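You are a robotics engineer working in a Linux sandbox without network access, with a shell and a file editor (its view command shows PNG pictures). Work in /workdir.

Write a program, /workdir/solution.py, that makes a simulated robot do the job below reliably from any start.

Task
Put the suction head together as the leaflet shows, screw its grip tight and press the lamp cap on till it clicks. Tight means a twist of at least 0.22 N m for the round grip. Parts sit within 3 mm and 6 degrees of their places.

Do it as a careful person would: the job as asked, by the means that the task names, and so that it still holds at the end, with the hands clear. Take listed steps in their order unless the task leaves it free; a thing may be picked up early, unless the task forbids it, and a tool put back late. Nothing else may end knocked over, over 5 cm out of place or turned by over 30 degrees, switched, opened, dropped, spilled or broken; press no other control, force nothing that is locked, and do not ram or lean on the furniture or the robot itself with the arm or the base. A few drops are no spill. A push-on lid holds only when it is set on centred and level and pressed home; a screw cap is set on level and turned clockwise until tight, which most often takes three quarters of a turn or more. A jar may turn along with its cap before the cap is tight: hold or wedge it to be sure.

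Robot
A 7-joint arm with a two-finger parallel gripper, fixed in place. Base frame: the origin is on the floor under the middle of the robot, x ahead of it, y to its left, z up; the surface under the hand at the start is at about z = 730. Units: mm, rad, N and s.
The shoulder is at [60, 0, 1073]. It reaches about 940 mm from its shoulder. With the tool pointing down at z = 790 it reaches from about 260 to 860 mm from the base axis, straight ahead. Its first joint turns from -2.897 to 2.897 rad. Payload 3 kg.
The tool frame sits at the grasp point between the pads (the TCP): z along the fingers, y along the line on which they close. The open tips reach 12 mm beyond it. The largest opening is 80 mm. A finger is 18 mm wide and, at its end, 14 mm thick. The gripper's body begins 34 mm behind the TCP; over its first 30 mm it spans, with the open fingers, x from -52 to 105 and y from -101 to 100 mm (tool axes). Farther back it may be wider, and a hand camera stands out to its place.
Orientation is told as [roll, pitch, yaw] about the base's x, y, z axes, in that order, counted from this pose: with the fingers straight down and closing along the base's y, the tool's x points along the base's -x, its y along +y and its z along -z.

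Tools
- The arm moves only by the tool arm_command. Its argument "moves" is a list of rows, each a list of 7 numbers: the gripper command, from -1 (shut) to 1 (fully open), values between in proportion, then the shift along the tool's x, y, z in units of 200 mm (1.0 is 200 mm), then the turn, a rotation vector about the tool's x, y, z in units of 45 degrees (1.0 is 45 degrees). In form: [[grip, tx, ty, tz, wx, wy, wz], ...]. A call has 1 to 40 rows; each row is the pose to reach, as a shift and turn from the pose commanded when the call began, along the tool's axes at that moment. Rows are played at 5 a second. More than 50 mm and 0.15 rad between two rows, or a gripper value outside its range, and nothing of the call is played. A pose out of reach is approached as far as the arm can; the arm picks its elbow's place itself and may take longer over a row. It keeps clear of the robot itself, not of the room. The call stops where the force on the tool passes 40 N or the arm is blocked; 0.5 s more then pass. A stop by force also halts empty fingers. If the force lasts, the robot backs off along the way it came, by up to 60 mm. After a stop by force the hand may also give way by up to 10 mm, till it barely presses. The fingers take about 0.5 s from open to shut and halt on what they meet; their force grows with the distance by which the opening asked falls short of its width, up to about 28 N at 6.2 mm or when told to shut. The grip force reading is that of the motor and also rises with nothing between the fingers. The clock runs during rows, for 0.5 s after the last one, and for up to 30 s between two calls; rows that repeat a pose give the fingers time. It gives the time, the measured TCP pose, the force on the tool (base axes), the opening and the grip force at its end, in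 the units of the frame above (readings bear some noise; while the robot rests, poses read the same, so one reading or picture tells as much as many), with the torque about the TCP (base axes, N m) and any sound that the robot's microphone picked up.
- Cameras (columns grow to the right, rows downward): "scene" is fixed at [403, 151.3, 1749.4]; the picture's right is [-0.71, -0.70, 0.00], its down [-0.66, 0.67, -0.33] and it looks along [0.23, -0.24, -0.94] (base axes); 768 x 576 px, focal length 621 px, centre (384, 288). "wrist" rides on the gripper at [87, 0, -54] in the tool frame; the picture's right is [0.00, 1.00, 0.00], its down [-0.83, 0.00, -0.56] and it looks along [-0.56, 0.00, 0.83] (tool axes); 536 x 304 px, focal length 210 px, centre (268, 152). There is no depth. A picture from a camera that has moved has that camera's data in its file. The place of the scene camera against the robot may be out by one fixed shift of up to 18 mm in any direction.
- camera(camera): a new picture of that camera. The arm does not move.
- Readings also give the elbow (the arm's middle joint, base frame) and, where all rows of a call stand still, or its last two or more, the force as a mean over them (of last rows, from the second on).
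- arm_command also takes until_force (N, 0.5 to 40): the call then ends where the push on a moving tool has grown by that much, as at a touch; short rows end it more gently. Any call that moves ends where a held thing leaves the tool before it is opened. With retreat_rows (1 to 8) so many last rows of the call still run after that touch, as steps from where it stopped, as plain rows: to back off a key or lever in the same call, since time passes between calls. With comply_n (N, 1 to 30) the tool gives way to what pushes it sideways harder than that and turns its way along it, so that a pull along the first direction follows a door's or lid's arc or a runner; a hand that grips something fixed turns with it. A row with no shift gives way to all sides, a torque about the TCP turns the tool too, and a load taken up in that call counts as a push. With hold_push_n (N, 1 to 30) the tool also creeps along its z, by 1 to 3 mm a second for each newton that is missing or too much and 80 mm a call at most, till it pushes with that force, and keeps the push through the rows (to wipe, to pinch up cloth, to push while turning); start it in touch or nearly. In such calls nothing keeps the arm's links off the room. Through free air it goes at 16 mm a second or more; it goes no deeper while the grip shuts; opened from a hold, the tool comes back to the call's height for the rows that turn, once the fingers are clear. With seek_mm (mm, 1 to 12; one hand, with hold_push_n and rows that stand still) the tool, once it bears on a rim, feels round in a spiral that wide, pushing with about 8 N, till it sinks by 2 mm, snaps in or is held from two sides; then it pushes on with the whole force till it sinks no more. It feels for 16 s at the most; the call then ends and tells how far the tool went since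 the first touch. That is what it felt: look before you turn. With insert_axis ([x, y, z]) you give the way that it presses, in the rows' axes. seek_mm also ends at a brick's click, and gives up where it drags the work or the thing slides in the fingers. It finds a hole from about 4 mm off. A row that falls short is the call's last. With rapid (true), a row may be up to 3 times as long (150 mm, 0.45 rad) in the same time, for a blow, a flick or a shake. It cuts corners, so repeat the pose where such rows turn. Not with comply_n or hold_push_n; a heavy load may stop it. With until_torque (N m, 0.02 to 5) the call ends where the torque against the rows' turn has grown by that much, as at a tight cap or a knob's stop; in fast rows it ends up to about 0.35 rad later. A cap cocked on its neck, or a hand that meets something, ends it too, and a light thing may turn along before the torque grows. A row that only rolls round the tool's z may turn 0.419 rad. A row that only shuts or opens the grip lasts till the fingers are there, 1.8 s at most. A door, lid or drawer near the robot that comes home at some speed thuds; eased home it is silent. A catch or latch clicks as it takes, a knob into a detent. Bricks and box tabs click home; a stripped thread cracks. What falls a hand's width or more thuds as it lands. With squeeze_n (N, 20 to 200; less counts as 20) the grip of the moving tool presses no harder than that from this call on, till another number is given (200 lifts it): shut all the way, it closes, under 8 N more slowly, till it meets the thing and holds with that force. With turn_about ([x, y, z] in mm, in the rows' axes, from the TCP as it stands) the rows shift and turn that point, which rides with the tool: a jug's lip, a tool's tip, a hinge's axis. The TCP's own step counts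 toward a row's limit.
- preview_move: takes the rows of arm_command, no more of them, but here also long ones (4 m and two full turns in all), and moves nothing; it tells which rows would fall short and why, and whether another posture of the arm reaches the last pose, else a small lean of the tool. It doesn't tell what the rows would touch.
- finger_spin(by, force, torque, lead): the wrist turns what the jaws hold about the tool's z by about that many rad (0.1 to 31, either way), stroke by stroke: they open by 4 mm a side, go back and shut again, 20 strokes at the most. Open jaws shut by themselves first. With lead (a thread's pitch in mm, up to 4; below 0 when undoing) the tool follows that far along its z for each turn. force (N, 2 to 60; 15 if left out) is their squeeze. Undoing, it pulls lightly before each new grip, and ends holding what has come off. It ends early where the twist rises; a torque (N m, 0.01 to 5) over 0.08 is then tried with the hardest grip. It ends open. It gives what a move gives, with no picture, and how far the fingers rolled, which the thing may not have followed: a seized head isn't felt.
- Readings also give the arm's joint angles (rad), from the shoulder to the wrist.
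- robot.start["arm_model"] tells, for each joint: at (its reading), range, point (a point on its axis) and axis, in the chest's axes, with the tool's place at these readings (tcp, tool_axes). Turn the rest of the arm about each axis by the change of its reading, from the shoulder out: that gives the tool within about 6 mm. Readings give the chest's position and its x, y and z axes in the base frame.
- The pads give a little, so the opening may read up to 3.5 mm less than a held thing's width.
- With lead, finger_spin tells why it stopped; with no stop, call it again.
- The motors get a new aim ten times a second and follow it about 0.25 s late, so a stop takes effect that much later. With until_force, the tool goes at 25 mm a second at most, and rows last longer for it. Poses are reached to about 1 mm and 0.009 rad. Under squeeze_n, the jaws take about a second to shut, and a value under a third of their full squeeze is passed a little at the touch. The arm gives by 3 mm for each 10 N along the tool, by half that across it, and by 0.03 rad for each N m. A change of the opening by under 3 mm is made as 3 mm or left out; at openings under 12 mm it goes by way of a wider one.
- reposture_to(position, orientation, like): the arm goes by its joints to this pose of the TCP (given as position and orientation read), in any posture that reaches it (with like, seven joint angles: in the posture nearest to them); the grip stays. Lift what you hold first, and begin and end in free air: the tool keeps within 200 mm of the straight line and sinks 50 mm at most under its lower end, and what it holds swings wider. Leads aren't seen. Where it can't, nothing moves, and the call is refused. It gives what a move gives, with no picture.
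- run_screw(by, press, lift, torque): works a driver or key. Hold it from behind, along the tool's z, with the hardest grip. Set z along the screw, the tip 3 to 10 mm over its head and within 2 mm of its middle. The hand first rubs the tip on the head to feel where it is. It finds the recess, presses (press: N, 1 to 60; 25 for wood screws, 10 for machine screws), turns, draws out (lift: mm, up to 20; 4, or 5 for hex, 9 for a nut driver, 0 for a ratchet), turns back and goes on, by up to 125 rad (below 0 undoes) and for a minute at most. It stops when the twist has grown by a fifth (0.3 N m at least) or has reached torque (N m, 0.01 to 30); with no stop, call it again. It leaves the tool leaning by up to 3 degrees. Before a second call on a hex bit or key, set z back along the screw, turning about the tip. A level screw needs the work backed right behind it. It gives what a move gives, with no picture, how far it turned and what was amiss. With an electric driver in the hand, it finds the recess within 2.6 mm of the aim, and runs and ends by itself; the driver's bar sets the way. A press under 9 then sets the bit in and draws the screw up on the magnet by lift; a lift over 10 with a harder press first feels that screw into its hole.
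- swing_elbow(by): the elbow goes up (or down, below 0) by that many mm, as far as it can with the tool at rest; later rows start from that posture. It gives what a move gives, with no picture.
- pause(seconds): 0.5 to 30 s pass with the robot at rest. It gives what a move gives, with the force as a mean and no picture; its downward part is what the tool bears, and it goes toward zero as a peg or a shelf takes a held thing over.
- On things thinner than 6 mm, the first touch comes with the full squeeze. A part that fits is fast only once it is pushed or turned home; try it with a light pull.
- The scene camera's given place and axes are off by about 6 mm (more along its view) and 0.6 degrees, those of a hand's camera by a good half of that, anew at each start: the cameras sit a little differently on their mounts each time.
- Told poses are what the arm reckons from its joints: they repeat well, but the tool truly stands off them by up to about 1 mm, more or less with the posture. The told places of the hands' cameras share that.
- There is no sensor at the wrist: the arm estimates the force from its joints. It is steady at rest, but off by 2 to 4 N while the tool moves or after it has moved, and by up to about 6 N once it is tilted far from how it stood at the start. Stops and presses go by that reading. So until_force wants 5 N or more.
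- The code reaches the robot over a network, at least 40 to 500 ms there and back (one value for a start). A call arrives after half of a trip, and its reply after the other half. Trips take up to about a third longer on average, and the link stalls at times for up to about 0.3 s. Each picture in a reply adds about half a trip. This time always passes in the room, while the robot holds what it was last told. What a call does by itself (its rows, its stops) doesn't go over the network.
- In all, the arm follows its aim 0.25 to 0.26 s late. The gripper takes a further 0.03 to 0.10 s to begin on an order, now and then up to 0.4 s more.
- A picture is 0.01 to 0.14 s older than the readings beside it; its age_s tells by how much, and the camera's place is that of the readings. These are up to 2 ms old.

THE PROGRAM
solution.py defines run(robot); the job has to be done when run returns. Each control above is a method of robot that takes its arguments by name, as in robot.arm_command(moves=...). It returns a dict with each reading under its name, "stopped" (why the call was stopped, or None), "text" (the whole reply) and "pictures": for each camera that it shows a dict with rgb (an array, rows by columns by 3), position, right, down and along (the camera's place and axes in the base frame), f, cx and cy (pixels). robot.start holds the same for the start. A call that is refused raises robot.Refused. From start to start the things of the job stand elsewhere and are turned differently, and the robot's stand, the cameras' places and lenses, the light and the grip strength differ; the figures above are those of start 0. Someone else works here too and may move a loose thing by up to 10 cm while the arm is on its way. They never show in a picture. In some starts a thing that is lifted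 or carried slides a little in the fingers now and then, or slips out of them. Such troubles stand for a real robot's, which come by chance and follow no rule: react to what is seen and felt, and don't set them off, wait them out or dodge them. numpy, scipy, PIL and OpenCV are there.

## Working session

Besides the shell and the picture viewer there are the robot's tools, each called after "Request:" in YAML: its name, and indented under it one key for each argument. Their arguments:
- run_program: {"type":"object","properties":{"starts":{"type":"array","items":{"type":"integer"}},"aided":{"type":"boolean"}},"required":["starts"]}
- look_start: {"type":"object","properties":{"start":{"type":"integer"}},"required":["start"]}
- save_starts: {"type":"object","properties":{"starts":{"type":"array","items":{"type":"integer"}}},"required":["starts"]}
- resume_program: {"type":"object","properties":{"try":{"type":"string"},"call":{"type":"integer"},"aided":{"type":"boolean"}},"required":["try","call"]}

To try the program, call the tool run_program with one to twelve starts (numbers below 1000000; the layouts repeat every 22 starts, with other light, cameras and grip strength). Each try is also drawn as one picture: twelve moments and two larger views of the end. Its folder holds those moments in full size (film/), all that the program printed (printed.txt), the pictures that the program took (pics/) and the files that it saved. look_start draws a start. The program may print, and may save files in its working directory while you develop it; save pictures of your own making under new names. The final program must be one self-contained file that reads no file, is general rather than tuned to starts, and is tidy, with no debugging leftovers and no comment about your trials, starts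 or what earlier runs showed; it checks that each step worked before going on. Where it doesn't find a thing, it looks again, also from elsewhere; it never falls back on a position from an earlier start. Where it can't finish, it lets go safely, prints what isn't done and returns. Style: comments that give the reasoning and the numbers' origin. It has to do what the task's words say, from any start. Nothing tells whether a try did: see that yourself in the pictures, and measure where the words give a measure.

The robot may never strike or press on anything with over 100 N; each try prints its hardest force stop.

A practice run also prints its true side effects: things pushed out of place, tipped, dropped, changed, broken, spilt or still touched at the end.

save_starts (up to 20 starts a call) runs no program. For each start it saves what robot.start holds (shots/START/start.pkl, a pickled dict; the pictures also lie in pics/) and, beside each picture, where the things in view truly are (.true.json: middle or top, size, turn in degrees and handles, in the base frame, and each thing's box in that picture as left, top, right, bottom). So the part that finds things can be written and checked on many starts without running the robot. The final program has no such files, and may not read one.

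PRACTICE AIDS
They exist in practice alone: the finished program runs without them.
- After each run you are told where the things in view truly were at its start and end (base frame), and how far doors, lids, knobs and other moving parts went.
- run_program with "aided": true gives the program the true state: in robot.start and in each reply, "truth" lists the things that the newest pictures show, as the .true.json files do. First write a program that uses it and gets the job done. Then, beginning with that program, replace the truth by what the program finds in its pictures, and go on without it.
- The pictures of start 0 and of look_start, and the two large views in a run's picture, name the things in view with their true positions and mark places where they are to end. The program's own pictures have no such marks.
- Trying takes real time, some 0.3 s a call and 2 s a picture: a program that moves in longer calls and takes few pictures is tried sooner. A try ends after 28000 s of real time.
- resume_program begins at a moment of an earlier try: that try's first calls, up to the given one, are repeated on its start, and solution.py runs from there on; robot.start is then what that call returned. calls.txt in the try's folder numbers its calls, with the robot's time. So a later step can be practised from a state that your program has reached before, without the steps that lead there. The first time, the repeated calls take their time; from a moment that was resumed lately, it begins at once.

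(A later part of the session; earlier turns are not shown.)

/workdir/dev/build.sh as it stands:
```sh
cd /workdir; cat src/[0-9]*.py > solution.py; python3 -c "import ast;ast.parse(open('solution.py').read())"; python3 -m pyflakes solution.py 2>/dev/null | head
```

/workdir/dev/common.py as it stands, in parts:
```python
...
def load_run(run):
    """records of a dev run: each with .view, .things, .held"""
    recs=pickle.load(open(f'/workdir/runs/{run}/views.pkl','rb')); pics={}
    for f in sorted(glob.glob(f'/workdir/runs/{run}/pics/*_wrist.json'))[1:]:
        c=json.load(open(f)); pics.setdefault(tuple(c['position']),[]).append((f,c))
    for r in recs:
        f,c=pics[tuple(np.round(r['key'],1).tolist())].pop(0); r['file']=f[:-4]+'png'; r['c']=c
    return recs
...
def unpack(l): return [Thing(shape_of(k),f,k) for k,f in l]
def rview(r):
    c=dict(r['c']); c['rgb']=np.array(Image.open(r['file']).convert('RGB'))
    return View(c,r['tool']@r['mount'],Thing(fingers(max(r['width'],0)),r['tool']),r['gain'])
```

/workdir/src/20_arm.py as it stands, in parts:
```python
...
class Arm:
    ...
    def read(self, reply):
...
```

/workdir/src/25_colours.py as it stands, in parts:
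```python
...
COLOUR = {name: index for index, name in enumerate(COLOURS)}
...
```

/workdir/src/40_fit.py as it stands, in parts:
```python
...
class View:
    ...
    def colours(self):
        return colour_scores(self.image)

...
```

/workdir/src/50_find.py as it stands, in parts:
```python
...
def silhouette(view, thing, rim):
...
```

```bash
cd /workdir; sed -n 183,212p runs/012_start4/log.txt | cut -c1-250; echo; sed -n 214,242p runs/012_start8/log.txt | cut -c1-250; ls runs/012_start4/*panel*; cat dev/ov.py
```

```text
499   seated [0.74,-0.11,0.31] 0.36 0.89
499 STEP panel -118.00
499   call 358
510   find panel panel@[489.8,645.3,780.4]/0 4426.20 0.76
510  grasp panel@[489.8,645.3,780.4]/0 pitch 0.00 at [0.0,0.0,78.5] opening 26 yaw 45.04 tilt 0.00
515   before grip [-0.5,-0.42,0.1] 0.75
521   width 7.70 8 21.90 [-1.4,0.4,0.5]
523   held [0.03,-0.01,-0.01]r[0.0,0.0,-0.0] 0.71 slid [-0.52,-0.03,-2.71]r[0.0,-0.4,-0.0] 0.81 7.70
523  seating yaw 45.14 short 0 gap 3.62
526   held [0.26,-0.01,-0.01]r[-0.0,0.0,-0.0] 0.57 slid [8.0,-0.04,-1.23]r[-0.0,4.6,-0.0] 0.82 7.70
526   SLID
526   chassis [0.05,0.39,0.12]r[-0.0,-0.0,0.1] 0.67
530   held [0.19,-0.02,-0.0]r[0.0,0.0,-0.0] 0.78 slid [3.45,-0.04,-1.19]r[0.0,1.6,-0.0] 0.81 7.70
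530   chassis [0.07,0.92,0.15]r[-0.0,-0.0,0.2] 0.62
534   lowered left 12.83 off [-0.0,-0.33] [-1.7,-0.3,1.1] 
552   lowered left 10.53 off [-0.8,3.16] [-3.6,-2.5,7.1] mean force: [-2.23,-1.35,6.98] | the tool went since the first touch: [2.1,2.2,-2.2]
555   held [0.01,-0.03,-0.0]r[-0.0,-0.0,0.0] 0.73 slid [-14.27,-0.04,-5.0]r[0.0,-9.8,-0.0] 0.72 7.70
555   chassis [0.15,1.12,-0.26]r[0.0,0.0,-0.0] 0.66
560   held [-0.03,-0.02,-0.01]r[0.0,0.0,-0.0] 0.65 slid [-3.49,-0.02,-1.49]r[0.0,-2.6,-0.0] 0.71 7.70
560   chassis [0.22,1.45,-0.59]r[0.0,0.0,-0.1] 0.66
565   lowered left 11.08 off [0.38,-0.48] [-1.4,-0.1,0.3] 
582   lowered left 9.47 off [1.42,0.2] [-2.9,4.1,3.6] mean force: [-3.28,-0.32,6.89] | the tool went since the first touch: [1.3,-0.8,-1.4]
586   held [-0.01,0.02,-0.0]r[-0.0,-0.0,0.0] 0.62 slid [6.96,0.05,-1.42]r[-0.0,4.3,0.0] 0.62 7.70
586   chassis [0.24,1.81,-0.64]r[0.0,0.0,-0.1] 0.68
591   held [-0.02,0.04,-0.01]r[-0.0,-0.0,0.0] 0.64 slid [-4.98,0.03,-1.9]r[-0.0,-3.6,0.0] 0.70 7.70
591   chassis [0.33,1.86,-0.79]r[0.0,0.0,-0.1] 0.66
596   lowered left 9.79 off [-0.25,-1.21] [-1.3,-0.6,1.7] 
613   lowered left 8.89 off [-0.38,1.35] [-4.6,-0.7,7.6] mean force: [-2.79,-1.21,7.51] | the tool went since the first touch: [1.6,1.4,-0.6]
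615 TROUBLE the panel does not go in | 
615 STEP panel -118.00

583 STEP panel -118.00
583   call 467
593   find panel panel@[752.0,210.2,780.9]/0 4220.16 0.69
593  grasp panel@[752.0,210.2,780.9]/0 pitch 0.00 at [0.0,0.0,78.5] opening 26 yaw 0.54 tilt 0.00
597   before grip [-0.4,-0.28,0.12] 0.73
602   width 7.40 8 29.00 [-1.4,-0.5,1.7]
604   held [-0.25,-0.04,-0.0]r[-0.0,-0.0,0.0] 0.45 slid [10.59,-0.1,-2.16]r[-0.0,8.1,-0.0] 0.50 7.40
604  seating yaw 0.42 short 0 gap 3.83
607   held [-0.06,-0.07,-0.01]r[-0.0,-0.0,0.0] 0.47 slid [11.2,-0.06,-2.03]r[-0.0,5.8,0.0] 0.60 7.60
607   SLID
607   chassis [0.35,0.42,-0.21]r[0.0,-0.0,0.1] 0.65
611   held [0.05,-0.05,-0.01]r[-0.0,0.0,0.0] 0.64 slid [3.09,-0.04,-1.23]r[-0.0,1.2,0.0] 0.67 7.60
611   chassis [0.37,0.54,-0.33]r[0.0,-0.0,0.1] 0.61
615   lowered left 12.85 off [0.47,-0.45] [-1.1,0.6,2.7] 
632   lowered left 12.72 off [-0.18,2.03] [-1.9,1.2,7.6] mean force: [-2.75,-0.28,8.25] | the tool went since the first touch: [1.5,-0.3,0.0] | stops so far: 1,the hardest at 40 N
635   held [0.04,-0.05,0.01]r[-0.0,-0.0,-0.0] 0.68 slid [-2.55,-0.05,1.08]r[-0.0,-2.1,-0.0] 0.69 7.40
635   chassis [0.56,0.57,-0.31]r[0.0,-0.0,0.0] 0.62
639   held [0.05,-0.0,0.01]r[-0.0,-0.0,-0.0] 0.72 slid [-0.79,-0.01,0.53]r[-0.0,-0.1,-0.0] 0.73 7.40
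639   chassis [0.48,0.72,-0.79]r[-0.0,0.0,-0.1] 0.63
645   lowered left 13.56 off [-0.47,0.45] [-1.2,0.6,1.5] 
662   lowered left 13.58 off [-0.89,1.75] [-5.6,-2.3,8.7] mean force: [-2.68,-0.3,8.15] | the tool went since the first touch: [1.7,0.8,0.1] | stops so far: 1,the hardest at 40 N
665   held [0.0,-0.05,0.01]r[0.0,-0.0,-0.0] 0.70 slid [-1.26,-0.06,0.53]r[0.0,-1.7,-0.0] 0.70 7.40
665   chassis [0.42,0.8,-0.83]r[-0.0,0.0,-0.2] 0.64
668   held [0.02,0.01,0.0]r[0.0,-0.0,-0.0] 0.71 slid [-0.39,0.01,0.17]r[0.0,-0.2,-0.0] 0.71 7.40
668   chassis [0.46,1.3,-1.01]r[-0.0,0.0,-0.1] 0.62
672   lowered left 13.68 off [-0.0,-0.06] [-1.9,-0.7,1.3] 
689   lowered left 13.45 off [0.64,1.89] [0.0,1.7,6.5] mean force: [-2.46,0.15,8.09] | the tool went since the first touch: [1.3,-1.3,-0.1] | stops so far: 1,the hardest at 40 N
690 TROUBLE the panel does not go in | stops so far: 1,the hardest at 40 N
690 STEP panel -118.00
runs/012_start4/o100_review_panel.jpg
runs/012_start4/o101_review_panel.jpg
runs/012_start4/o102_above_panel.jpg
runs/012_start4/o103_held_panel.jpg
runs/012_start4/o104_held_panel.jpg
runs/012_start4/o105_hover_panel.jpg
runs/012_start4/o106_held_panel.jpg
runs/012_start4/o107_hover_panel.jpg
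runs/012_start4/o108_held_panel.jpg
runs/012_start4/o109_hover_panel.jpg
runs/012_start4/o110_held_panel.jpg
runs/012_start4/o111_hover_panel.jpg
runs/012_start4/o112_held_panel.jpg
runs/012_start4/o113_hover_panel.jpg
runs/012_start4/o114_held_panel.jpg
runs/012_start4/o115_hover_panel.jpg
# usage: ov.py RUN n1 n2 ...  [c=x0,y0,x1,y1] [n=cols] [s=scale]
import sys,glob,cv2,numpy as np
run=sys.argv[1]; run=run if '/' in run else glob.glob(f'/workdir/runs/{run}')[0]
crop=None; nc=2; sc=1; ims=[]
for a in sys.argv[2:]:
    if a.startswith('c='): crop=[int(v) for v in a[2:].split(',')]
    elif a.startswith('n='): nc=int(a[2:])
    elif a.startswith('s='): sc=float(a[2:])
for a in sys.argv[2:]:
    if '=' in a: continue
    for f in sorted(glob.glob(f'{run}/o{int(a):03d}_*.jpg') if a.isdigit() else glob.glob(f'{run}/o*{a}*.jpg')):
        im=cv2.imread(f)
        if crop: im=im[crop[1]:crop[3],crop[0]:crop[2]].copy()
        im=cv2.resize(im,None,fx=sc,fy=sc,interpolation=cv2.INTER_AREA if sc<1 else cv2.INTER_CUBIC)
        cv2.putText(im,f.split('/')[-1][:-4],(4,16),0,.5,(255,255,0),1); ims.append(im)
while len(ims)%nc: ims.append(ims[0]*0)
cv2.imwrite('/workdir/pics/v.png',np.vstack([np.hstack(ims[i:i+nc]) for i in range(0,len(ims),nc)]))
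```

```bash
cd /workdir; python3 dev/ov.py 012_start4 103 104 106 108 c=236,0,836,500 n=2 s=1.3
```

```text
(no output)
```

View /workdir/pics/v.png

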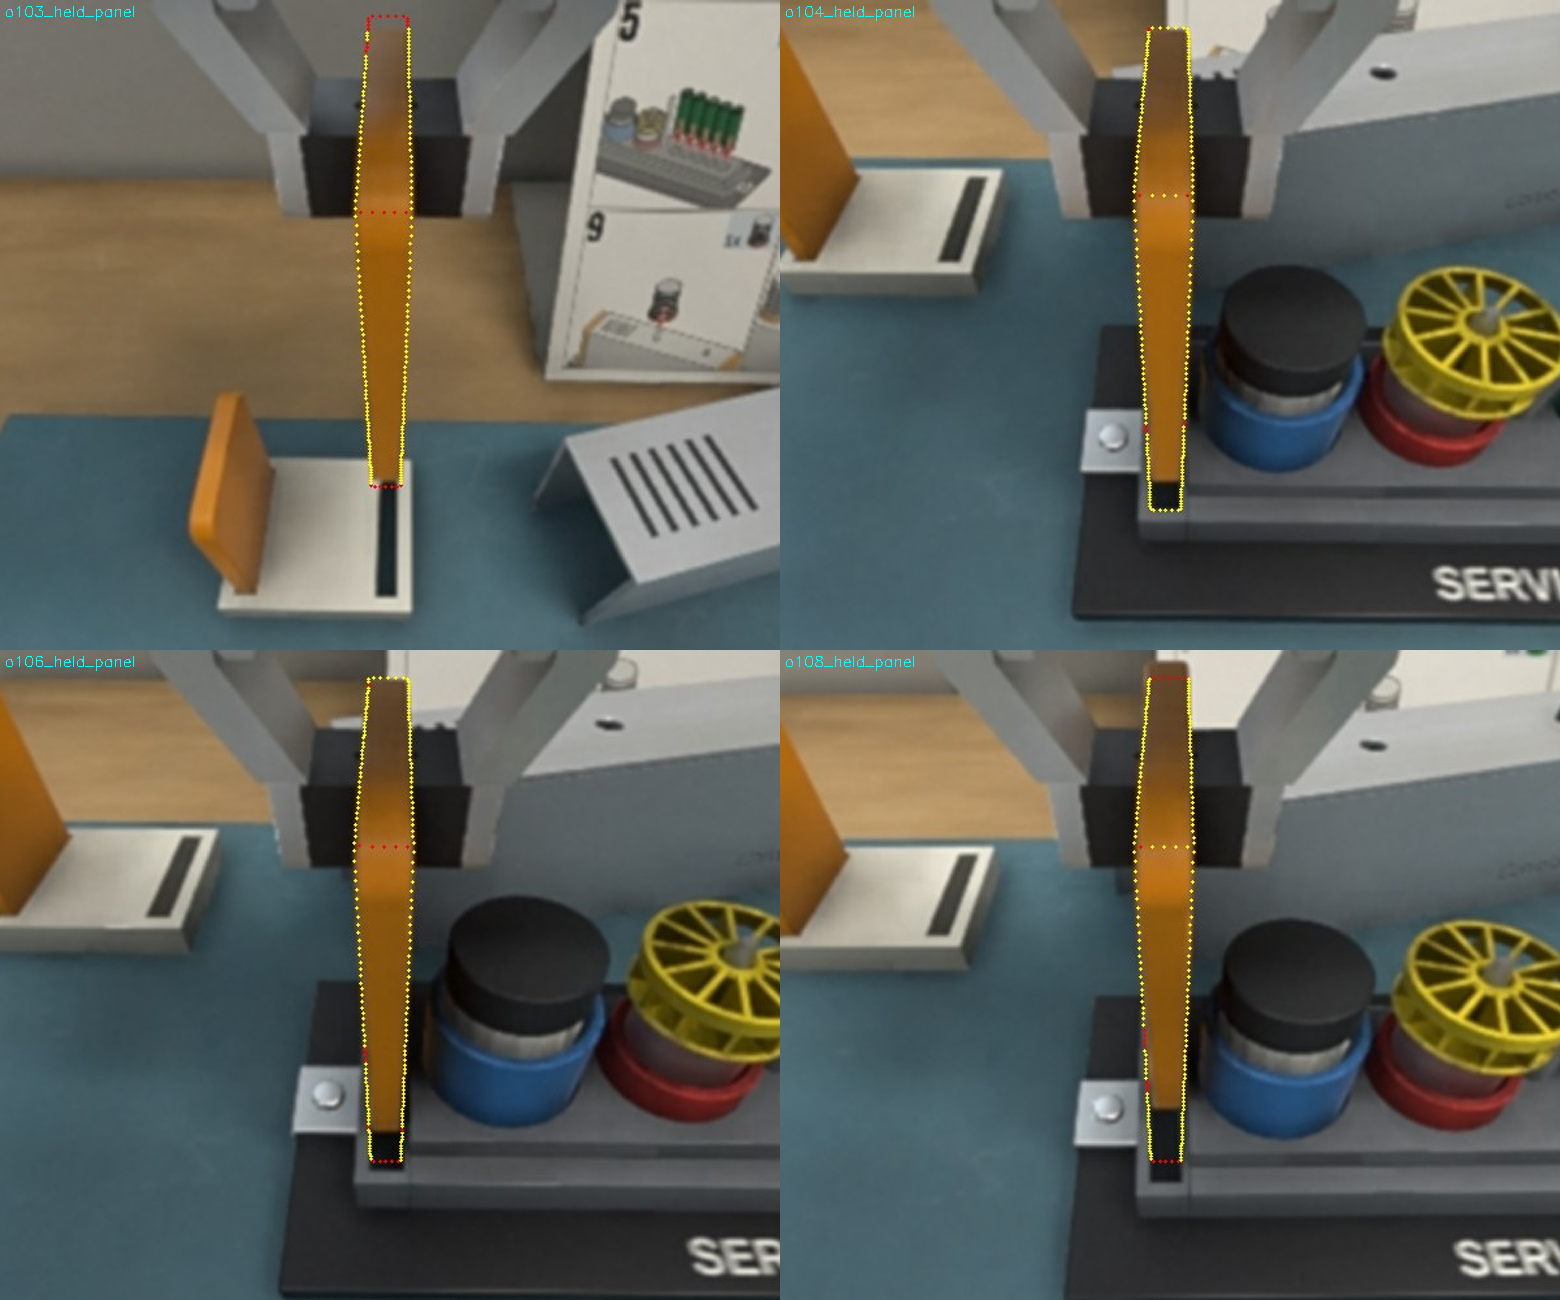

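```bash
cd /workdir; sed -n 92,112p runs/012_start8/log.txt | cut -c1-230; echo ...; sed -n 162,200p runs/012_start8/log.txt | cut -c1-230; echo; echo START6; sed -n 22,36p runs/012_start6/log.txt | cut -c1-230; sed -n 98,112p runs/012_start6/log.txt | cut -c1-230;  sed -n 154,200p runs/012_start6/log.txt | cut -c1-230
```

```text
226   chassis [0.2,0.76,-0.12]r[-0.0,0.0,-0.0] 0.82
226   seated [0.38,-0.91,0.48] 0.08 0.88
226 STEP cell 8.00
226   call 170
237   find cell cell@[512.1,-211.0,771.0]/0 1843.93 0.70
237  grasp cell@[512.1,-211.0,771.0]/0 pitch -7.50 at [0.0,0.0,56.0] opening 36 yaw 4.99 tilt 7.50
242   before grip [0.47,-0.33,-0.1] 0.68
247   width 17.20 18 28.50 [-1.9,-0.4,2.0]
248 TROUBLE stopped in row 5: the held thing left the tool; the commanded pose is now the measured one | stops so far: 1,the hardest at 40 N | stopped in row 5: the held thing left the tool; the commanded pose is now the measured 
248 STEP cell 8.00
248   call 185
273   find cell cell@[398.7,-236.5,740.0]/90 1230.56 0.53
282   find cell cell@[597.1,-270.7,771.3]/0 1592.75 0.62
282  grasp cell@[597.1,-270.7,771.3]/0 pitch -7.50 at [0.0,0.0,56.0] opening 36 yaw 2.49 tilt 7.50
287   before grip [-0.33,-0.48,-0.03] 0.67
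292   width 17.20 18 29.20 [-2.8,-0.5,2.0]
294   held [-0.33,-0.02,0.01]r[-0.0,-0.1,0.0] 0.51 slid [-0.8,-0.02,-0.4]r[-0.0,-1.4,0.0] 0.56 17.20
294  seating yaw 90.23 short 0 gap 3.37
299   held [0.13,-0.05,-0.0]r[0.0,-0.0,0.0] 0.63 slid [0.56,-0.05,-0.92]r[-0.0,-1.4,-0.0] 0.66 17.20
299   chassis [0.31,0.62,-0.22]r[-0.0,0.0,-0.1] 0.89
303   held [0.05,-0.04,-0.0]r[-0.0,-0.0,0.0] 0.61 slid [0.35,-0.04,-0.62]r[-0.0,-1.0,0.0] 0.64 17.20
...
422   seated [1.16,0.52,-0.27] 1.11 0.76
422 STEP cell 92.00
422   call 331
436   find cell cell@[399.6,-234.9,739.9]/90 1742.56 0.68
436  grasp cell@[399.6,-234.9,739.9]/90 pitch -45.00 at [-7.42,0.0,57.42] opening 36 yaw -100.76 tilt 45.00
445   before grip [-0.78,-1.31,0.32] 0.77
452   width 16.80 18 29.10 [-1.7,-1.5,-0.6]
454 TROUBLE stopped in row 7: the held thing left the tool; the commanded pose is now the measured one | stops so far: 1,the hardest at 40 N | stopped in row 7: the held thing left the tool; the commanded pose is now the measured 
454 STEP cell 92.00
454   call 350
480   find cell cell@[320.2,-257.0,739.7]/90 791.37 0.68
485    preview would fall short: row 13,14,15,16,17 (row 13: joint 7 at its end (1 is at the shoulder); short by 1.0 mm and 1.169 rad; another posture of the arm reaches the last pose)
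485    preview would fall short: row 14,15,16,17,18,19 (row 14: joint 7 at its end (1 is at the shoulder); short by 1.0 mm and 0.995 rad; another posture of the arm reaches the last pose)
485    preview would fall short: row 14,15,16 (row 14: joint 7 at its end (1 is at the shoulder); short by 1.0 mm and 1.065 rad; another posture of the arm reaches the last pose)
485    preview would fall short: row 13,14,15,16,17 (row 13: joint 2,7 at its end (1 is at the shoulder); short by 1.0 mm and 1.309 rad; another posture of the arm reaches the last pose)
485    preview would fall short: row 13,14,15,16,17 (row 13: joint 2,7 at its end (1 is at the shoulder); short by 0.0 mm and 0.925 rad; another posture of the arm reaches the last pose)
492   find cell cell@[318.7,-257.0,739.9]/90 1734.39 0.67
492  grasp cell@[318.7,-257.0,739.9]/90 pitch -45.00 at [-7.42,0.0,57.42] opening 36 yaw 90.49 tilt 45.00
500   before grip [0.0,1.68,0.09] 0.68
505   width 16.80 18 29.00 [-1.8,0.7,1.8]
507   held [0.2,-0.01,0.02]r[0.0,-0.0,-0.0] 0.60 slid [-0.74,0.01,1.12]r[-0.0,-1.9,0.0] 0.62 16.80
507  put down cell@[538.2,259.6,771.7]/0 yaw 60.00 tilt 45.00
514   touched down 2.83
526   find cell cell@[538.2,261.1,771.2]/0 1410.40 0.57
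526  grasp cell@[538.2,261.1,771.2]/0 pitch 0.00 at [0.0,0.0,56.0] opening 36 yaw 55.13 tilt 0.00
530   before grip [-0.24,-0.02,-0.36] 0.63
536   width 17.20 18 29.10 [-0.8,-2.4,0.8]
538   held [-0.3,0.0,-0.01]r[-0.0,-0.0,0.0] 0.49 slid [-0.84,0.03,1.0]r[-0.0,3.2,-0.0] 0.61 17.20
538  seating yaw 90.54 short 0 gap 9.11
541   held [0.09,-0.03,-0.02]r[-0.0,0.0,0.0] 0.60 slid [1.35,-0.06,-1.57]r[0.0,-1.0,-0.0] 0.74 17.20
541   SLID
541   chassis [0.14,-0.16,-0.07]r[0.0,-0.0,0.0] 0.76
544   held [-0.0,-0.04,0.0]r[-0.0,-0.0,-0.0] 0.76 slid [-0.05,-0.04,-0.0]r[-0.0,-0.1,-0.0] 0.77 17.20
544   chassis [-0.05,-0.24,-0.18]r[0.0,-0.0,0.0] 0.74
548   lowered left 1.16 off [0.88,-0.24] [-1.0,-0.3,2.4] 
550   chassis [0.06,-0.08,-0.31]r[-0.0,0.0,-0.0] 0.73
550   seated [-0.55,-1.25,1.09] 0.31 0.84
550 STEP bar 50.00
550   call 438

START6
88  grasp mount@[489.0,157.3,748.1]/18 pitch 7.50 at [0.0,0.0,32.5] opening 56 yaw -0.61 tilt 10.86
99   before grip [0.51,0.21,-0.44] 0.69
108   width 36.20 38 41.80 [-1.6,-0.1,-0.9]
110   held [-0.5,0.04,-0.02]r[-0.0,0.0,-0.0] 0.36 slid [1.16,0.03,-2.04]r[-0.0,1.1,-0.0] 0.46 36.20
110  seating yaw 68.79 short 0 gap 1.63
115   held [-0.14,0.02,-0.03]r[-0.0,-0.0,-0.0] 0.45 slid [2.25,0.01,-2.03]r[-0.0,0.4,-0.0] 0.67 36.20
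115   SLID
115   chassis [-0.18,-0.0,0.06]r[-0.0,-0.0,0.0] 0.82
122   held [-0.02,0.01,-0.0]r[-0.0,-0.0,-0.0] 0.67 slid [-0.12,0.01,0.0]r[-0.0,-0.2,-0.0] 0.66 36.20
122   chassis [-0.0,-0.28,-0.0]r[0.0,0.0,-0.0] 0.83
128   lowered left 1.82 off [0.58,0.7] [-0.4,-2.5,2.1] 
131   chassis [-0.14,-0.1,0.15]r[-0.0,-0.0,0.0] 0.82
131   seated [0.09,-0.06,0.6] 0.20 0.84
131 STEP cup -87.00
131   call 63
356   seated [0.0,-0.74,0.64] 0.28 0.88
356 STEP cell 8.00
356   call 197
370   find cell cell@[528.4,-56.8,770.6]/0 1184.39 0.67
370  grasp cell@[528.4,-56.8,770.6]/0 pitch -7.50 at [0.0,0.0,56.0] opening 36 yaw 29.33 tilt 7.50
376   before grip [0.02,-0.18,-0.11] 0.60
383   width 17.30 18 42.20 [-0.2,-1.3,0.0]
385 TROUBLE stopped in row 4: the held thing left the tool; the commanded pose is now the measured one | stopped in row 4: the held thing left the tool; the commanded pose is now the measured one
385 STEP cell 8.00
385   call 211
419   find cell cell@[519.5,-25.1,746.7]/90 1217.49 0.67
431   find cell cell@[590.2,-327.8,770.5]/0 1429.88 0.64
431  grasp cell@[590.2,-327.8,770.5]/0 pitch -7.50 at [0.0,0.0,56.0] opening 36 yaw 0.85 tilt 7.50
437   before grip [0.04,-0.22,-0.15] 0.55
447   width 17.00 18 41.80 [-1.1,-2.0,0.5]
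577    preview would fall short: row 13,14,15,16,17 (row 13: joint 7 at its end (1 is at the shoulder); short by 1.0 mm and 0.785 rad; another posture of the arm reaches the last pose)
577    preview would fall short: row 14,15,16 (row 14: joint 7 at its end (1 is at the shoulder); short by 1.0 mm and 0.681 rad; another posture of the arm reaches the last pose)
577    preview would fall short: row 13,14,15,16,17 (row 13: joint 2,7 at its end (1 is at the shoulder); short by 1.0 mm and 0.908 rad; another posture of the arm reaches the last pose)
577    preview would fall short: row 13,14,15 (row 13: joint 7 at its end (1 is at the shoulder); short by 1.0 mm and 0.646 rad; another posture of the arm reaches the last pose)
587   find cell cell@[519.3,-24.7,746.4]/90 1797.18 0.62
587 TROUBLE the cell cannot be reached | mean force: [-0.81,-2.49,-0.57]
587 STEP cell 71.00
587   call 337
609   find cell cell@[519.4,-25.5,746.2]/90 1710.97 0.69
609  grasp cell@[519.4,-25.5,746.2]/90 pitch -52.50 at [-8.33,0.0,58.39] opening 36 yaw 105.86 tilt 37.50
616   before grip [-0.52,0.63,0.0] 0.76
627   width 16.50 18 42.00 [-1.5,-3.5,1.4]
629   held [0.09,0.02,0.02]r[-0.0,-0.0,0.0] 0.58 slid [-0.63,0.03,2.37]r[-0.0,-4.4,0.0] 0.64 16.50
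629  put down cell@[540.2,211.2,771.1]/5 yaw 60.00 tilt 47.50
642   touched down 3.99
658   find cell cell@[538.8,207.1,770.5]/0 1313.90 0.56
658  grasp cell@[538.8,207.1,770.5]/0 pitch 0.00 at [0.0,0.0,56.0] opening 36 yaw 56.14 tilt 0.00
663   before grip [-0.17,0.36,-0.37] 0.58
671   width 17.00 18 42.00 [0.6,-0.5,3.0]
673   held [0.01,0.02,0.01]r[-0.0,-0.0,0.0] 0.52 slid [-8.52,0.0,2.19]r[0.0,-4.3,-0.0] 0.63 17.00
673  seating yaw 90.14 short 0 gap 8.32
678   held [0.19,-0.0,-0.01]r[0.0,-0.0,-0.0] 0.63 slid [0.92,0.0,-1.05]r[0.0,-0.9,0.0] 0.71 17.00
678   chassis [0.26,-0.02,0.14]r[0.0,0.0,-0.1] 0.80
680   held [0.16,-0.0,0.0]r[0.0,-0.0,-0.0] 0.63 slid [5.13,0.03,-0.71]r[-0.0,3.1,0.0] 0.62 17.00
680   chassis [0.36,0.15,0.12]r[0.0,0.0,-0.0] 0.79
686   lowered left 0.12 off [-0.36,0.73] [-0.4,-1.8,2.5] 
690   chassis [0.37,0.02,0.01]r[0.0,0.0,-0.1] 0.78
690   seated [0.99,0.39,0.37] 0.71 0.71
690 STEP cell 92.00
690   call 400
692    preview would fall short: row 14,15,16 (row 14: joint 7 at its end (1 is at the shoulder); short by 1.0 mm and 0.576 rad; another posture of the arm reaches the last pose)
706   find cell cell@[460.9,-299.6,739.2]/90 1692.09 0.65
706  grasp cell@[460.9,-299.6,739.2]/90 pitch 90.00 at [-7.0,0.0,54.0] opening 36 yaw -1.42 tilt 0.00
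712   before grip [-1.89,0.38,0.05] 0.71
722   width 16.70 18 42.30 [0.5,-1.0,0.6]
725   held [-0.27,0.02,0.05]r[-0.0,0.1,0.0] 0.69 slid [-0.95,0.03,0.65]r[-0.0,0.3,0.0] 0.74 16.70
725    preview would fall short: row 14,15 (row 14: joint 7 at its end (1 is at the shoulder); short by 1.0 mm and 0.646 rad; another posture of the arm reaches the last pose)
725    preview would fall short: row 14,15,16,17 (row 14: joint 7 at its end (1 is at the shoulder); short by 3.0 mm and 0.436 rad; another posture of the arm reaches the last pose)
725  put down cell@[540.2,211.2,746.8]/90 yaw 30.00 tilt 0.00
744   touched down 4.46
758    preview would fall short: row 14,15,16 (row 14: joint 7 at its end (1 is at the shoulder); short by 2.0 mm and 1.676 rad; another posture of the arm reaches the last pose)
758    preview would fall short: row 13,14,15,16,17 (row 13: joint 7 at its end (1 is at the shoulder); short by 2.0 mm and 1.763 rad; another posture of the arm reaches the last pose)
768   find cell cell@[543.3,209.3,746.2]/90 1782.56 0.71
768  grasp cell@[543.3,209.3,746.2]/90 pitch -45.00 at [-7.42,0.0,57.42] opening 27 yaw 210.41 tilt 45.00
779 TROUBLE the arm fell short | out of reach,approached as far as the arm can: row 3 (row 3: joint 6 at its end (1 is at the shoulder); short by 1.0 mm and 0.14 rad)
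779 STEP cell 92.00
779   call 452
```

```bash
cd /workdir; sed -n 158,212p runs/012_start3/log.txt | cut -c1-230; echo START5; sed -n 40,70p runs/012_start5/log.txt | cut -c1-200;  grep -n -B8 -A12 "^396   SLID" runs/012_start5/log.txt | cut -c1-200; grep -B5 -A3 "^422 TROUBLE" runs/012_start5/log.txt | cut -c1-200
```

```text
453   before grip [-0.0,-0.27,0.12] 0.84
458   width 17.00 18 27.30 [-1.0,-1.7,0.5]
460   held [0.27,-0.06,-0.0]r[0.0,0.0,-0.0] 0.59 slid [0.81,-0.05,-0.04]r[0.0,-0.9,-0.0] 0.65 17.00
460    preview would fall short: row 14,15,16,17 (row 14: joint 7 at its end (1 is at the shoulder); short by 4.0 mm and 0.82 rad; another posture of the arm reaches the last pose)
460    preview would fall short: row 14,15,16,17,18,19 (row 14: joint 7 at its end (1 is at the shoulder); short by 5.0 mm and 1.082 rad; another posture of the arm reaches the last pose)
460    preview would fall short: row 14,15 (row 14: joint 7 at its end (1 is at the shoulder); short by 4.0 mm and 2.461 rad; another posture of the arm reaches the last pose)
460    preview would fall short: row 14,15,17 (row 14: joint 5,7 at its end (1 is at the shoulder); short by 1.0 mm and 0.332 rad; another posture of the arm reaches the last pose)
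460  put down cell@[539.0,309.4,770.5]/0 yaw 60.00 tilt 45.00
472   touched down 3.75
486   find cell cell@[539.0,309.4,770.7]/0 1559.27 0.58
486  grasp cell@[539.0,309.4,770.7]/0 pitch 0.00 at [0.0,0.0,56.0] opening 36 yaw 63.49 tilt 0.00
490   before grip [0.15,0.09,-0.44] 0.75
497   width 17.30 18 27.40 [0.5,-0.9,2.8]
499   held [-0.29,-0.01,-0.01]r[-0.0,-0.0,-0.0] 0.54 slid [-6.53,-0.01,0.94]r[-0.0,-3.5,0.0] 0.67 17.30
499   SLID
499  seating yaw 90.18 short 0 gap 10.76
504   held [-0.01,-0.0,-0.01]r[-0.0,0.0,-0.0] 0.62 slid [6.15,-0.02,-1.11]r[-0.0,3.2,0.0] 0.66 17.30
504   chassis [-0.84,-0.84,-0.26]r[0.0,-0.0,-0.0] 0.78
509   held [0.05,-0.02,-0.0]r[0.0,0.0,0.0] 0.59 slid [5.83,-0.03,-1.3]r[0.0,2.6,0.0] 0.70 17.30
509   chassis [-0.68,-0.57,-0.21]r[-0.0,0.0,0.0] 0.78
516   lowered left 16.77 off [0.03,0.23] [-0.7,-1.2,2.7] 
526   lowered left -1.40 off [-3.78,0.37] [0.9,-1.1,2.0] mean force: [-0.2,-1.25,8.05] | the tool went since the first touch: [-0.1,3.4,-18.1] | stopped in row 3: it sank and bears again,or is held from two sides; the commanded po
529   chassis [-0.35,-0.38,-0.18]r[-0.0,0.0,0.0] 0.76
529   seated [1.21,3.5,-1.89] 1.67 0.79
529 TROUBLE the cell is not in its place | 
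529 STEP cell 92.00
529   call 357
544   find cell cell@[640.6,-41.7,770.5]/180 1087.94 0.64
544 TROUBLE the cell cannot be reached | mean force: [-0.47,-1.8,2.03]
544 STEP cell 92.00
544   call 367
582   find cell cell@[640.6,-41.5,770.6]/0 1182.21 0.46
582  grasp cell@[640.6,-41.5,770.6]/0 pitch 0.00 at [0.0,0.0,56.0] opening 36 yaw 83.53 tilt 0.00
587   before grip [-0.21,1.22,0.09] 0.43
595   width 17.30 18 26.90 [1.5,-1.0,1.2]
597   held [0.04,-0.01,-0.0]r[0.0,-0.0,0.0] 0.29 slid [5.86,0.0,-6.92]r[-0.0,3.3,0.0] 0.47 17.30
597   SLID
597  seating yaw 90.39 short 0 gap 7.06
600   held [-0.11,0.0,0.0]r[-0.0,-0.0,0.0] 0.30 slid [-4.1,-0.01,0.45]r[0.0,-3.9,-0.0] 0.43 17.30
600   SLID
600   chassis [-0.5,-0.37,-0.39]r[-0.0,0.0,0.0] 0.75
603   held [0.12,-0.04,0.0]r[0.0,0.0,-0.0] 0.37 slid [-6.26,0.01,-0.4]r[-0.0,-5.5,-0.0] 0.49 17.30
603   chassis [-0.64,-0.5,-0.35]r[0.0,-0.0,-0.0] 0.72
608   lowered left -3.38 off [0.08,0.19] [-0.4,-1.4,1.6] 
611   chassis [-0.72,-0.73,-0.31]r[0.0,-0.0,-0.0] 0.76
611   seated [1.13,0.86,-0.47] 0.89 0.75
611 STEP bar 50.00
611   call 400
623   find bar bar@[545.5,-185.0,744.9]/0 3831.67 0.93
623  grasp bar@[545.5,-185.0,744.9]/0 pitch 0.00 at [0.0,0.0,13.5] opening 45 yaw -4.81 tilt 0.00
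628   before grip [-0.04,-0.16,-0.32] 0.80
632   width 26.40 27 27.00 [1.1,-1.4,0.5]
634   held [-0.02,-0.06,-0.02]r[0.0,0.0,-0.0] 0.85 slid [0.09,-0.05,-0.21]r[0.0,0.2,-0.0] 0.86 26.40
634  seating yaw 90.27 short 0 gap 8.36
639   held [0.07,-0.02,-0.0]r[0.0,-0.1,-0.0] 0.83 slid [0.02,-0.02,-0.08]r[0.0,-0.4,-0.0] 0.84 26.40
START5
113   held [0.03,-0.09,0.02]r[0.0,0.1,-0.0] 0.70 slid [0.3,-0.08,-0.73]r[0.0,-0.4,-0.0] 0.67 41.50
113  seating yaw 105.82 short 0 gap 6.12
116   held [-0.02,-0.04,0.01]r[0.0,0.1,-0.0] 0.79 slid [-0.01,-0.03,0.11]r[0.0,0.3,0.0] 0.79 41.50
116   chassis [-0.17,1.48,-0.09]r[0.0,0.0,0.0] 0.69
117   held [0.04,-0.02,0.01]r[0.0,0.0,-0.0] 0.79 slid [0.07,-0.02,0.09]r[0.0,0.2,-0.0] 0.79 41.50
117   chassis [-0.24,1.68,0.11]r[0.0,0.0,0.1] 0.67
124   lowered left -0.01 off [0.1,-0.14] [-0.6,0.6,0.4] 
126   chassis [-0.24,1.55,-0.1]r[0.0,0.0,0.0] 0.66
126   seated [0.06,0.21,-0.36] 0.41 0.86
126 STEP motor -41.00
126   call 85
135   find motor motor@[297.8,801.9,765.8]/0 666.52 0.64
135  grasp motor@[297.8,801.9,765.8]/0 pitch 30.00 at [0.0,0.0,30.5] opening 48 yaw 205.61 tilt 30.00
142   before grip [-0.14,0.01,-0.14] 0.56
148   width 29.50 30 33.20 [-2.3,0.3,1.4]
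150   held [0.33,-0.06,-0.01]r[0.0,-0.0,0.0] 0.76 slid [-0.06,-0.06,0.51]r[-0.0,-0.1,-0.0] 0.75 29.50
150    preview would fall short: row 14,15,16,17 (row 14: joint 7 at its end (1 is at the shoulder); short by 3.0 mm and 1.1 rad; another posture of the arm reaches the last pose)
150    preview would fall short: row 14,15,16,17,18,19 (row 14: joint 7 at its end (1 is at the shoulder); short by 2.0 mm and 0.977 rad; another posture of the arm reaches the last pose)
150  put down motor@[232.9,597.5,765.7]/0 yaw 90.00 tilt 30.00
158   touched down 3.89
170   find motor motor@[232.8,598.1,765.5]/0 1300.80 0.55
170  grasp motor@[232.8,598.1,765.5]/0 pitch 7.50 at [0.0,0.0,38.5] opening 48 yaw 105.89 tilt 7.50
176   before grip [-0.2,-0.23,-0.31] 0.59
182   width 29.00 30 32.50 [-0.7,1.1,0.9]
184   held [-0.1,-0.01,0.01]r[0.0,-0.1,0.0] 0.70 slid [-1.05,0.0,0.26]r[-0.0,-1.0,-0.0] 0.78 29.00
184  put down motor@[232.9,597.5,765.8]/0 yaw 90.00 tilt 7.50
190   touched down 3.52
201   find motor motor@[232.7,597.6,765.3]/0 1339.92 0.59
201  grasp motor@[232.7,597.6,765.3]/0 pitch 7.50 at [0.0,0.0,38.5] opening 48 yaw 106.41 tilt 7.50
206   before grip [-0.14,-0.01,-0.26] 0.61
213   width 29.30 30 33.10 [-0.1,0.3,1.7]
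141-371   call 297
142-379   find cell cell@[623.7,315.4,770.9]/0 1505.96 0.68
143-379  grasp cell@[623.7,315.4,770.9]/0 pitch 0.00 at [0.0,0.0,56.0] opening 36 yaw 63.42 tilt 0.00
144-382   before grip [0.12,-0.21,-0.12] 0.71
145-390   width 17.30 18 33.50 [-1.0,0.1,0.8]
146-392   held [-0.31,-0.01,-0.02]r[0.0,-0.0,0.0] 0.53 slid [-7.11,0.01,1.19]r[-0.0,-3.7,-0.0] 0.63 17.30
147-392  seating yaw 135.87 short 0 gap 7.74
148-396   held [-0.13,-0.02,-0.01]r[0.0,-0.0,0.0] 0.48 slid [-9.02,-0.01,0.83]r[0.0,-5.7,0.0] 0.65 17.30
149:396   SLID
150-396   chassis [-0.14,0.01,-0.07]r[-0.0,-0.0,-0.0] 0.82
151-400   held [0.04,0.01,0.01]r[-0.0,0.0,-0.0] 0.63 slid [-0.69,0.0,1.39]r[-0.0,1.1,-0.0] 0.66 17.30
152-400   chassis [0.01,-0.19,0.08]r[0.0,0.0,0.0] 0.81
153-403   lowered left 16.62 off [-0.53,0.62] [-2.3,-0.1,1.4] 
154-421   lowered left 16.11 off [-2.66,2.3] [-6.2,-3.6,10.8] mean force: [-2.04,0.17,8.27] | the tool went since the first touch: [-0.4,2.6,-0.2]
155-422 TROUBLE the arm fell short | 
156-422 STEP cell 50.00
157-422   call 328
158-424  put down cell@[232.9,597.5,771.0]/1 yaw 90.00 tilt 5.00
159-431   touched down 2.21
160-442   find cell cell@[233.3,590.4,770.7]/0 1359.04 0.58
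161-442  grasp cell@[233.3,590.4,770.7]/0 pitch 0.00 at [0.0,0.0,56.0] opening 36 yaw 99.40 tilt 0.00
396   chassis [-0.14,0.01,-0.07]r[-0.0,-0.0,-0.0] 0.82
400   held [0.04,0.01,0.01]r[-0.0,0.0,-0.0] 0.63 slid [-0.69,0.0,1.39]r[-0.0,1.1,-0.0] 0.66 17.30
400   chassis [0.01,-0.19,0.08]r[0.0,0.0,0.0] 0.81
403   lowered left 16.62 off [-0.53,0.62] [-2.3,-0.1,1.4] 
421   lowered left 16.11 off [-2.66,2.3] [-6.2,-3.6,10.8] mean force: [-2.04,0.17,8.27] | the tool went since the first touch: [-0.4,2.6,-0.2]
422 TROUBLE the arm fell short | 
422 STEP cell 50.00
422   call 328
424  put down cell@[232.9,597.5,771.0]/1 yaw 90.00 tilt 5.00
```

```bash
cd /workdir; cat dev/common.py dev/load.py dev/ed.py dev/resume.py; ls runs/012_start8/pics | head -5; grep -n "stops so far" runs/012_start8/log.txt | head -2 | cut -c1-200; grep -n -i "40 N\|force" runs/012_start8/calls.txt | head; head -c 600 runs/012_start8/calls.txt
```

```text
import glob,json,pickle,re,os,time
from PIL import Image
NAMES={'dust cup':'cup','filter cartridge':'filter','motor mount':'mount','fan motor':'motor','impeller':'impeller','battery cell':'cell','contact bar':'bar','end panel':'panel','head cover':'cover','round grip':'grip','lamp cap':'cap'}
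NOMINAL=pose([87,0,-54],np.array([[0,1,0],[-.827,0,-.5622],[-.5622,0,.827]]).T)
def load_pics(run):
    out=[]
    for f in sorted(glob.glob(f'{run}/pics/*_wrist.json'))[1:]:
        c={k:(np.array(v) if isinstance(v,list) else v) for k,v in json.load(open(f)).items()}; c['rgb']=np.array(Image.open(f[:-4]+'png').convert('RGB')); out.append(c)
    return out
def mkview(c,mount=np.eye(4),width=80,gain=1.):
    v=View(c,mount,gain=gain); v.hand=Thing(fingers(width),v.told@inverse(NOMINAL)); return v
def truth(s):
    th={}
    for k in (s%22,s%22+22):
        for cam in ('scene','wrist'):
            f=f'/workdir/shots/{k}/pics/000_{cam}.true.json'
            if os.path.exists(f):
                for t in json.load(open(f))['things']:
                    if t['name'] in NAMES and not any(n==NAMES[t['name']] and norm(np.subtract(c,t['centre']))<5 for n,c in th): th[NAMES[t['name']],tuple(t['centre'])]=t
    return [(k[0],t) for k,t in th.items()]
def true_chassis(s):
    ps=[t for n,t in truth(s) if n=='panel']; R=about(2,rad(ps[0]['yaw'])); m=np.mean([t['centre'] for t in ps],0)
    return pose([*(m+R@[240,-112,0])[:2],738],R)
def draw(view,things,others=(),sc=2,col=(0,255,255)):
    im=cv2.resize(np.clip(view.image*1.4,0,255).astype(np.uint8)[...,::-1],None,fx=sc,fy=sc,interpolation=cv2.INTER_CUBIC)
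    for t in things:
        m=EdgeMatch(view,t,[o for o in others if o is not t],1.5)
        for u,w in zip(view.project(m.points),m.weights(1.2)): cv2.circle(im,(int((u[0]+.5)*sc),int((u[1]+.5)*sc)),1 if sc>2 else 0,col if w>.3 else (0,0,255),-1)
    return im
def tile(ims,nc,f='/workdir/pics/v.png'):
    ims=list(ims)
    while len(ims)%nc: ims.append(ims[0]*0)
    cv2.imwrite(f,np.vstack([np.hstack(ims[i:i+nc]) for i in range(0,len(ims),nc)]))
np.set_printoptions(suppress=True,linewidth=200)

def board_gain(c):
    v=View(c); m=colour_scores(v.image)[COLOUR['board']]>-.5
    return BOARD_RGB/np.median(v.image[m],0)

def load_run(run):
    """records of a dev run: each with .view, .things, .held"""
    recs=pickle.load(open(f'/workdir/runs/{run}/views.pkl','rb')); pics={}
    for f in sorted(glob.glob(f'/workdir/runs/{run}/pics/*_wrist.json'))[1:]:
        c=json.load(open(f)); pics.setdefault(tuple(c['position']),[]).append((f,c))
    for r in recs:
        f,c=pics[tuple(np.round(r['key'],1).tolist())].pop(0); r['file']=f[:-4]+'png'; r['c']=c
    return recs
def shape_of(k):
    return SHAPES.get(k) or dict({n:s for n,(s,_) in FIXTURES.items()},leaflet=LEAFLET[0],foot=LEAFLET_FOOT[0])[k]
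def unpack(l): return [Thing(shape_of(k),f,k) for k,f in l]
def rview(r):
    c=dict(r['c']); c['rgb']=np.array(Image.open(r['file']).convert('RGB'))
    return View(c,r['tool']@r['mount'],Thing(fingers(max(r['width'],0)),r['tool']),r['gain'])
import glob as _g
for f in sorted(_g.glob('/workdir/src/[0-9]*.py'))+['/workdir/dev/common.py']: exec(compile(open(f).read(),f,'exec'))
def sub(f,a,b,n=1):
    f='/workdir/src/'+f; s=open(f).read(); assert a in s,(f,a); open(f,'w').write(s.replace(a,b) if n==0 else s.replace(a,b,n))
def between(f,a,b,new):
    f='/workdir/src/'+f; s=open(f).read(); i=s.index(a); j=s.index(b,i) if b else len(s); open(f,'w').write(s[:i]+new+s[j:])
# usage: resume.py RUN CALL   -> builds solution.py that goes on from that snapshot
import sys,pickle,os
os.system('sh /workdir/dev/build.sh')
s=pickle.load(open(f'/workdir/runs/{sys.argv[1]}/snaps.pkl','rb')); n=int(sys.argv[2])
open('/workdir/solution.py','a').write(f"\nRESUME = {n}, pickle.loads({pickle.dumps(s[n])!r})\n"+''.join(a+'\n' for a in sys.argv[3:]))
000_scene.json
000_scene.png
000_wrist.json
000_wrist.png
004_wrist.json
100:248 TROUBLE stopped in row 5: the held thing left the tool; the commanded pose is now the measured one | stops so far: 1,the hardest at 40 N | stopped in row 5: the held thing left the tool; the c
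130:346   lowered left 0.03 off [-1.2,0.87] [-2.3,-1.0,0.7] mean force: [-2.35,-0.18,4.92] | the tool went since the first touch: [0.6,1.4,-17.9] | stops so far: 1,the hardest at 40 N | stopped in row
1 1.0 s arm_command
2 1.1 s preview_move
3 3.4 s arm_command
4 3.5 s camera
5 3.6 s preview_move
6 5.7 s arm_command
7 5.8 s camera
8 5.9 s preview_move
9 9.6 s arm_command
10 9.7 s camera
11 9.8 s preview_move
12 15.3 s arm_command
13 15.4 s camera
14 17.2 s arm_command
15 17.2 s preview_move
16 20.8 s arm_command
17 20.8 s camera
18 20.9 s preview_move
19 23.5 s arm_command
20 23.6 s camera
21 23.7 s preview_move
22 26.8 s arm_command
23 26.9 s camera
24 27.0 s preview_move
25 30.2 s arm_command
26 30.2 s camera
27 30.3 s preview_move
28 33.1 s arm_command
29 33.1 s camera
30 33.3 s preview_
```

```bash
cd /workdir; sed -n 1,92p runs/012_start8/log.txt | grep -v "find \|chassis\|call" | cut -c1-170 | tail -55; sed -n 170,186p runs/012_start8/calls.txt
```

```text
0 board [658.0,-4.0] [824.0,308.0] 90.00
36 STEP mount -41.00
69  grasp mount@[562.9,364.8,752.8]/0 pitch 7.50 at [0.0,0.0,32.5] opening 56 yaw 62.19 tilt 7.50
78   before grip [0.25,0.31,-0.4] 0.87
81   width 36.80 38 29.00 [0.3,-0.6,-0.7]
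83   held [-0.52,-0.15,-0.03]r[0.0,-0.1,0.0] 0.70 slid [-0.78,-0.15,0.0]r[0.0,-0.4,0.0] 0.70 36.80
83  seating yaw 75.31 short 0 gap 1.43
87   held [0.07,-0.08,0.01]r[0.0,-0.0,0.0] 0.76 slid [-0.36,-0.07,0.25]r[0.0,-0.2,0.0] 0.76 36.80
88   held [0.01,-0.05,-0.01]r[0.0,-0.0,0.0] 0.78 slid [0.07,-0.06,-0.13]r[0.0,-0.2,0.0] 0.79 36.80
91   lowered left -0.26 off [0.26,-0.28] [-1.1,-0.3,0.2] 
93   seated [-0.14,-0.72,0.2] 0.25 0.83
93 STEP cup -87.00
102  grasp cup@[587.0,223.5,759.5]/0 pitch 0.00 at [0.0,0.0,36.5] opening 60 yaw 53.72 tilt 0.00
106   before grip [0.2,-0.32,-0.25] 0.75
113   width 40.20 42 29.00 [-1.6,0.3,2.6]
114   held [-0.07,-0.05,0.01]r[0.0,0.0,-0.0] 0.62 slid [-0.23,-0.05,0.11]r[0.0,0.0,0.0] 0.62 40.20
114  seating yaw 45.57 short 0 gap 5.46
117   held [0.02,-0.07,-0.02]r[0.0,0.0,-0.0] 0.57 slid [0.74,-0.05,-0.49]r[0.0,0.2,-0.0] 0.58 40.20
118   held [0.05,-0.07,-0.02]r[0.0,0.0,-0.0] 0.64 slid [0.46,-0.07,-0.23]r[0.0,0.3,-0.0] 0.65 40.20
122   lowered left -0.48 off [-0.23,0.23] [0.1,-0.6,1.7] 
125   seated [0.39,0.96,-0.46] 0.63 0.75
125 STEP motor -41.00
133  grasp motor@[783.0,336.1,766.0]/0 pitch 22.50 at [0.0,0.0,40.5] opening 48 yaw 127.36 tilt 22.50
140   before grip [-0.05,-0.07,-0.17] 0.62
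148   width 29.20 30 29.00 [-2.1,0.6,1.5]
150   held [-0.36,-0.02,-0.03]r[-0.0,-0.0,-0.0] 0.63 slid [-0.71,-0.02,-0.12]r[-0.0,-0.5,-0.0] 0.65 29.20
150  seating yaw 45.08 short 0 gap 1.60
154   held [-0.13,-0.04,-0.03]r[-0.0,-0.0,-0.0] 0.62 slid [0.05,-0.04,-0.49]r[-0.0,-0.5,-0.0] 0.64 29.20
158   held [-0.04,-0.03,-0.01]r[-0.0,-0.0,-0.0] 0.61 slid [0.0,-0.03,-0.28]r[-0.0,-0.4,-0.0] 0.62 29.20
162   lowered left -0.02 off [0.04,0.3] [-1.3,0.7,-1.2] 
165   seated [0.24,-0.27,0.17] 0.04 0.84
165 STEP filter -87.00
173  grasp filter@[730.8,354.2,766.0]/0 pitch 0.00 at [0.0,0.0,55.5] opening 53 yaw 47.86 tilt 0.00
177   before grip [-0.1,-0.63,-0.18] 0.86
180   width 33.40 35 29.20 [-1.5,-0.8,-0.5]
182   held [-0.25,-0.07,-0.03]r[0.0,-0.1,0.0] 0.73 slid [-0.08,-0.07,-0.54]r[0.0,-0.5,-0.0] 0.77 33.40
182  seating yaw 45.44 short 0 gap 4.93
186   held [-0.05,-0.05,-0.02]r[0.0,-0.0,0.0] 0.71 slid [-1.83,-0.03,0.3]r[0.0,-1.3,0.0] 0.64 33.40
187   held [0.05,-0.04,-0.02]r[0.0,-0.0,0.0] 0.67 slid [-2.03,-0.02,0.38]r[0.0,-1.5,0.0] 0.61 33.40
190   lowered left 0.31 off [-0.34,0.13] [-1.3,-0.6,0.6] 
193   seated [0.38,0.67,0.65] 0.28 0.83
193 STEP impeller -41.00
201  grasp impeller@[493.3,242.1,743.3]/22 pitch 7.50 at [0.0,0.0,13.5] opening 58 yaw 0.46 tilt 14.67
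207   before grip [-1.19,-0.06,0.09] 0.88
212   width 38.90 40 29.00 [-1.0,-0.2,0.4]
214   held [-0.68,-0.05,-0.07]r[0.0,-0.0,0.0] 0.75 slid [0.18,-0.08,-0.71]r[0.0,0.4,0.0] 0.81 38.90
214  seating yaw 80.90 short 0 gap 7.00
218   held [-0.02,-0.04,-0.03]r[0.0,-0.0,0.0] 0.67 slid [0.95,-0.05,-0.64]r[0.0,0.6,0.0] 0.71 38.90
221   held [0.0,-0.02,-0.04]r[0.0,-0.1,0.0] 0.71 slid [0.93,-0.04,-0.62]r[0.0,0.4,0.0] 0.75 38.90
224   lowered left -0.28 off [-0.39,0.63] [-0.1,0.9,2.0] 
170 226.3 s camera
171 227.6 s arm_command
172 227.6 s preview_move
173 233.0 s arm_command
174 233.1 s camera
175 233.2 s preview_move
176 236.9 s arm_command
177 237.0 s camera
178 239.2 s preview_move
179 241.6 s arm_command
180 241.7 s camera
181 242.7 s arm_command
182 243.6 s arm_command
183 245.7 s arm_command
184 246.8 s arm_command
185 248.2 s arm_command
186 249.2 s arm_command
```

```bash
cd /workdir; cat > dev/t_slide.py <<'E'
# for each hold: how much the part's pixels move between consecutive pictures
import sys; exec(open('/workdir/dev/load.py').read())
for run in sys.argv[1:]:
    recs=load_run(run); prev=None; out=[]
    for n,r in enumerate(recs):
        if not r['held']: prev=None; continue
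        v=rview(r); part=unpack(r['held'])[0]
        if prev and prev[1].kind==part.kind:
            pv,pp=prev
            m=silhouette(pv,pp,1)&~silhouette(pv,pv.hand,1)
            ms=silhouette(pv,pp,9)
            # colour-class mask difference near the part
            cols=[COLOUR[c] for c in part.shape.colours]
            a=(pv.colours[cols].max(0)>0); b=(v.colours[cols].max(0)>0)
            me=cv2.erode(m.astype(np.uint8),np.ones((3,3)))>0
            d=np.abs(np.log(v.image+5)-np.log(pv.image+5)); d=d.mean(-1)
            out.append(f"{n}:{part.kind[:3]} {(a&me&~b).sum()/max(me.sum(),1):.2f}")
        prev=v,part
    print(run,' '.join(o for o in out if float(o.split()[-1])>0.06))
E
python3 dev/t_slide.py 012_start8 012_start6 012_start3 012_start5 012_start15 012_start21 012_start4
```

```text
012_start8 14:mou 0.31 29:mot 0.12 42:imp 0.09 43:imp 0.17
012_start6 14:mou 0.21 34:mot 0.07 47:imp 0.16 48:imp 0.17 98:cel 0.20
012_start3 14:mou 0.39 29:mot 0.08 42:imp 0.17 43:imp 0.18 77:cel 0.10 106:pan 0.08 122:cov 0.08 129:cov 0.12 131:cov 0.14 140:cov 0.15 142:cov 0.18 151:cov 0.16 153:cov 0.15
012_start5 14:mou 0.34 28:mot 0.16 52:imp 0.17 53:imp 0.21 75:cel 0.09
012_start15 14:mou 0.33 42:imp 0.09 43:imp 0.18 77:cel 0.18 84:cel 0.09 104:pan 0.09 132:cap 0.07
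012_start21 14:mou 0.31 29:mot 0.09 42:imp 0.16 43:imp 0.22 77:cel 0.09 97:pan 0.08 134:cap 0.08
012_start4 14:mou 0.35 42:imp 0.15 43:imp 0.19
```

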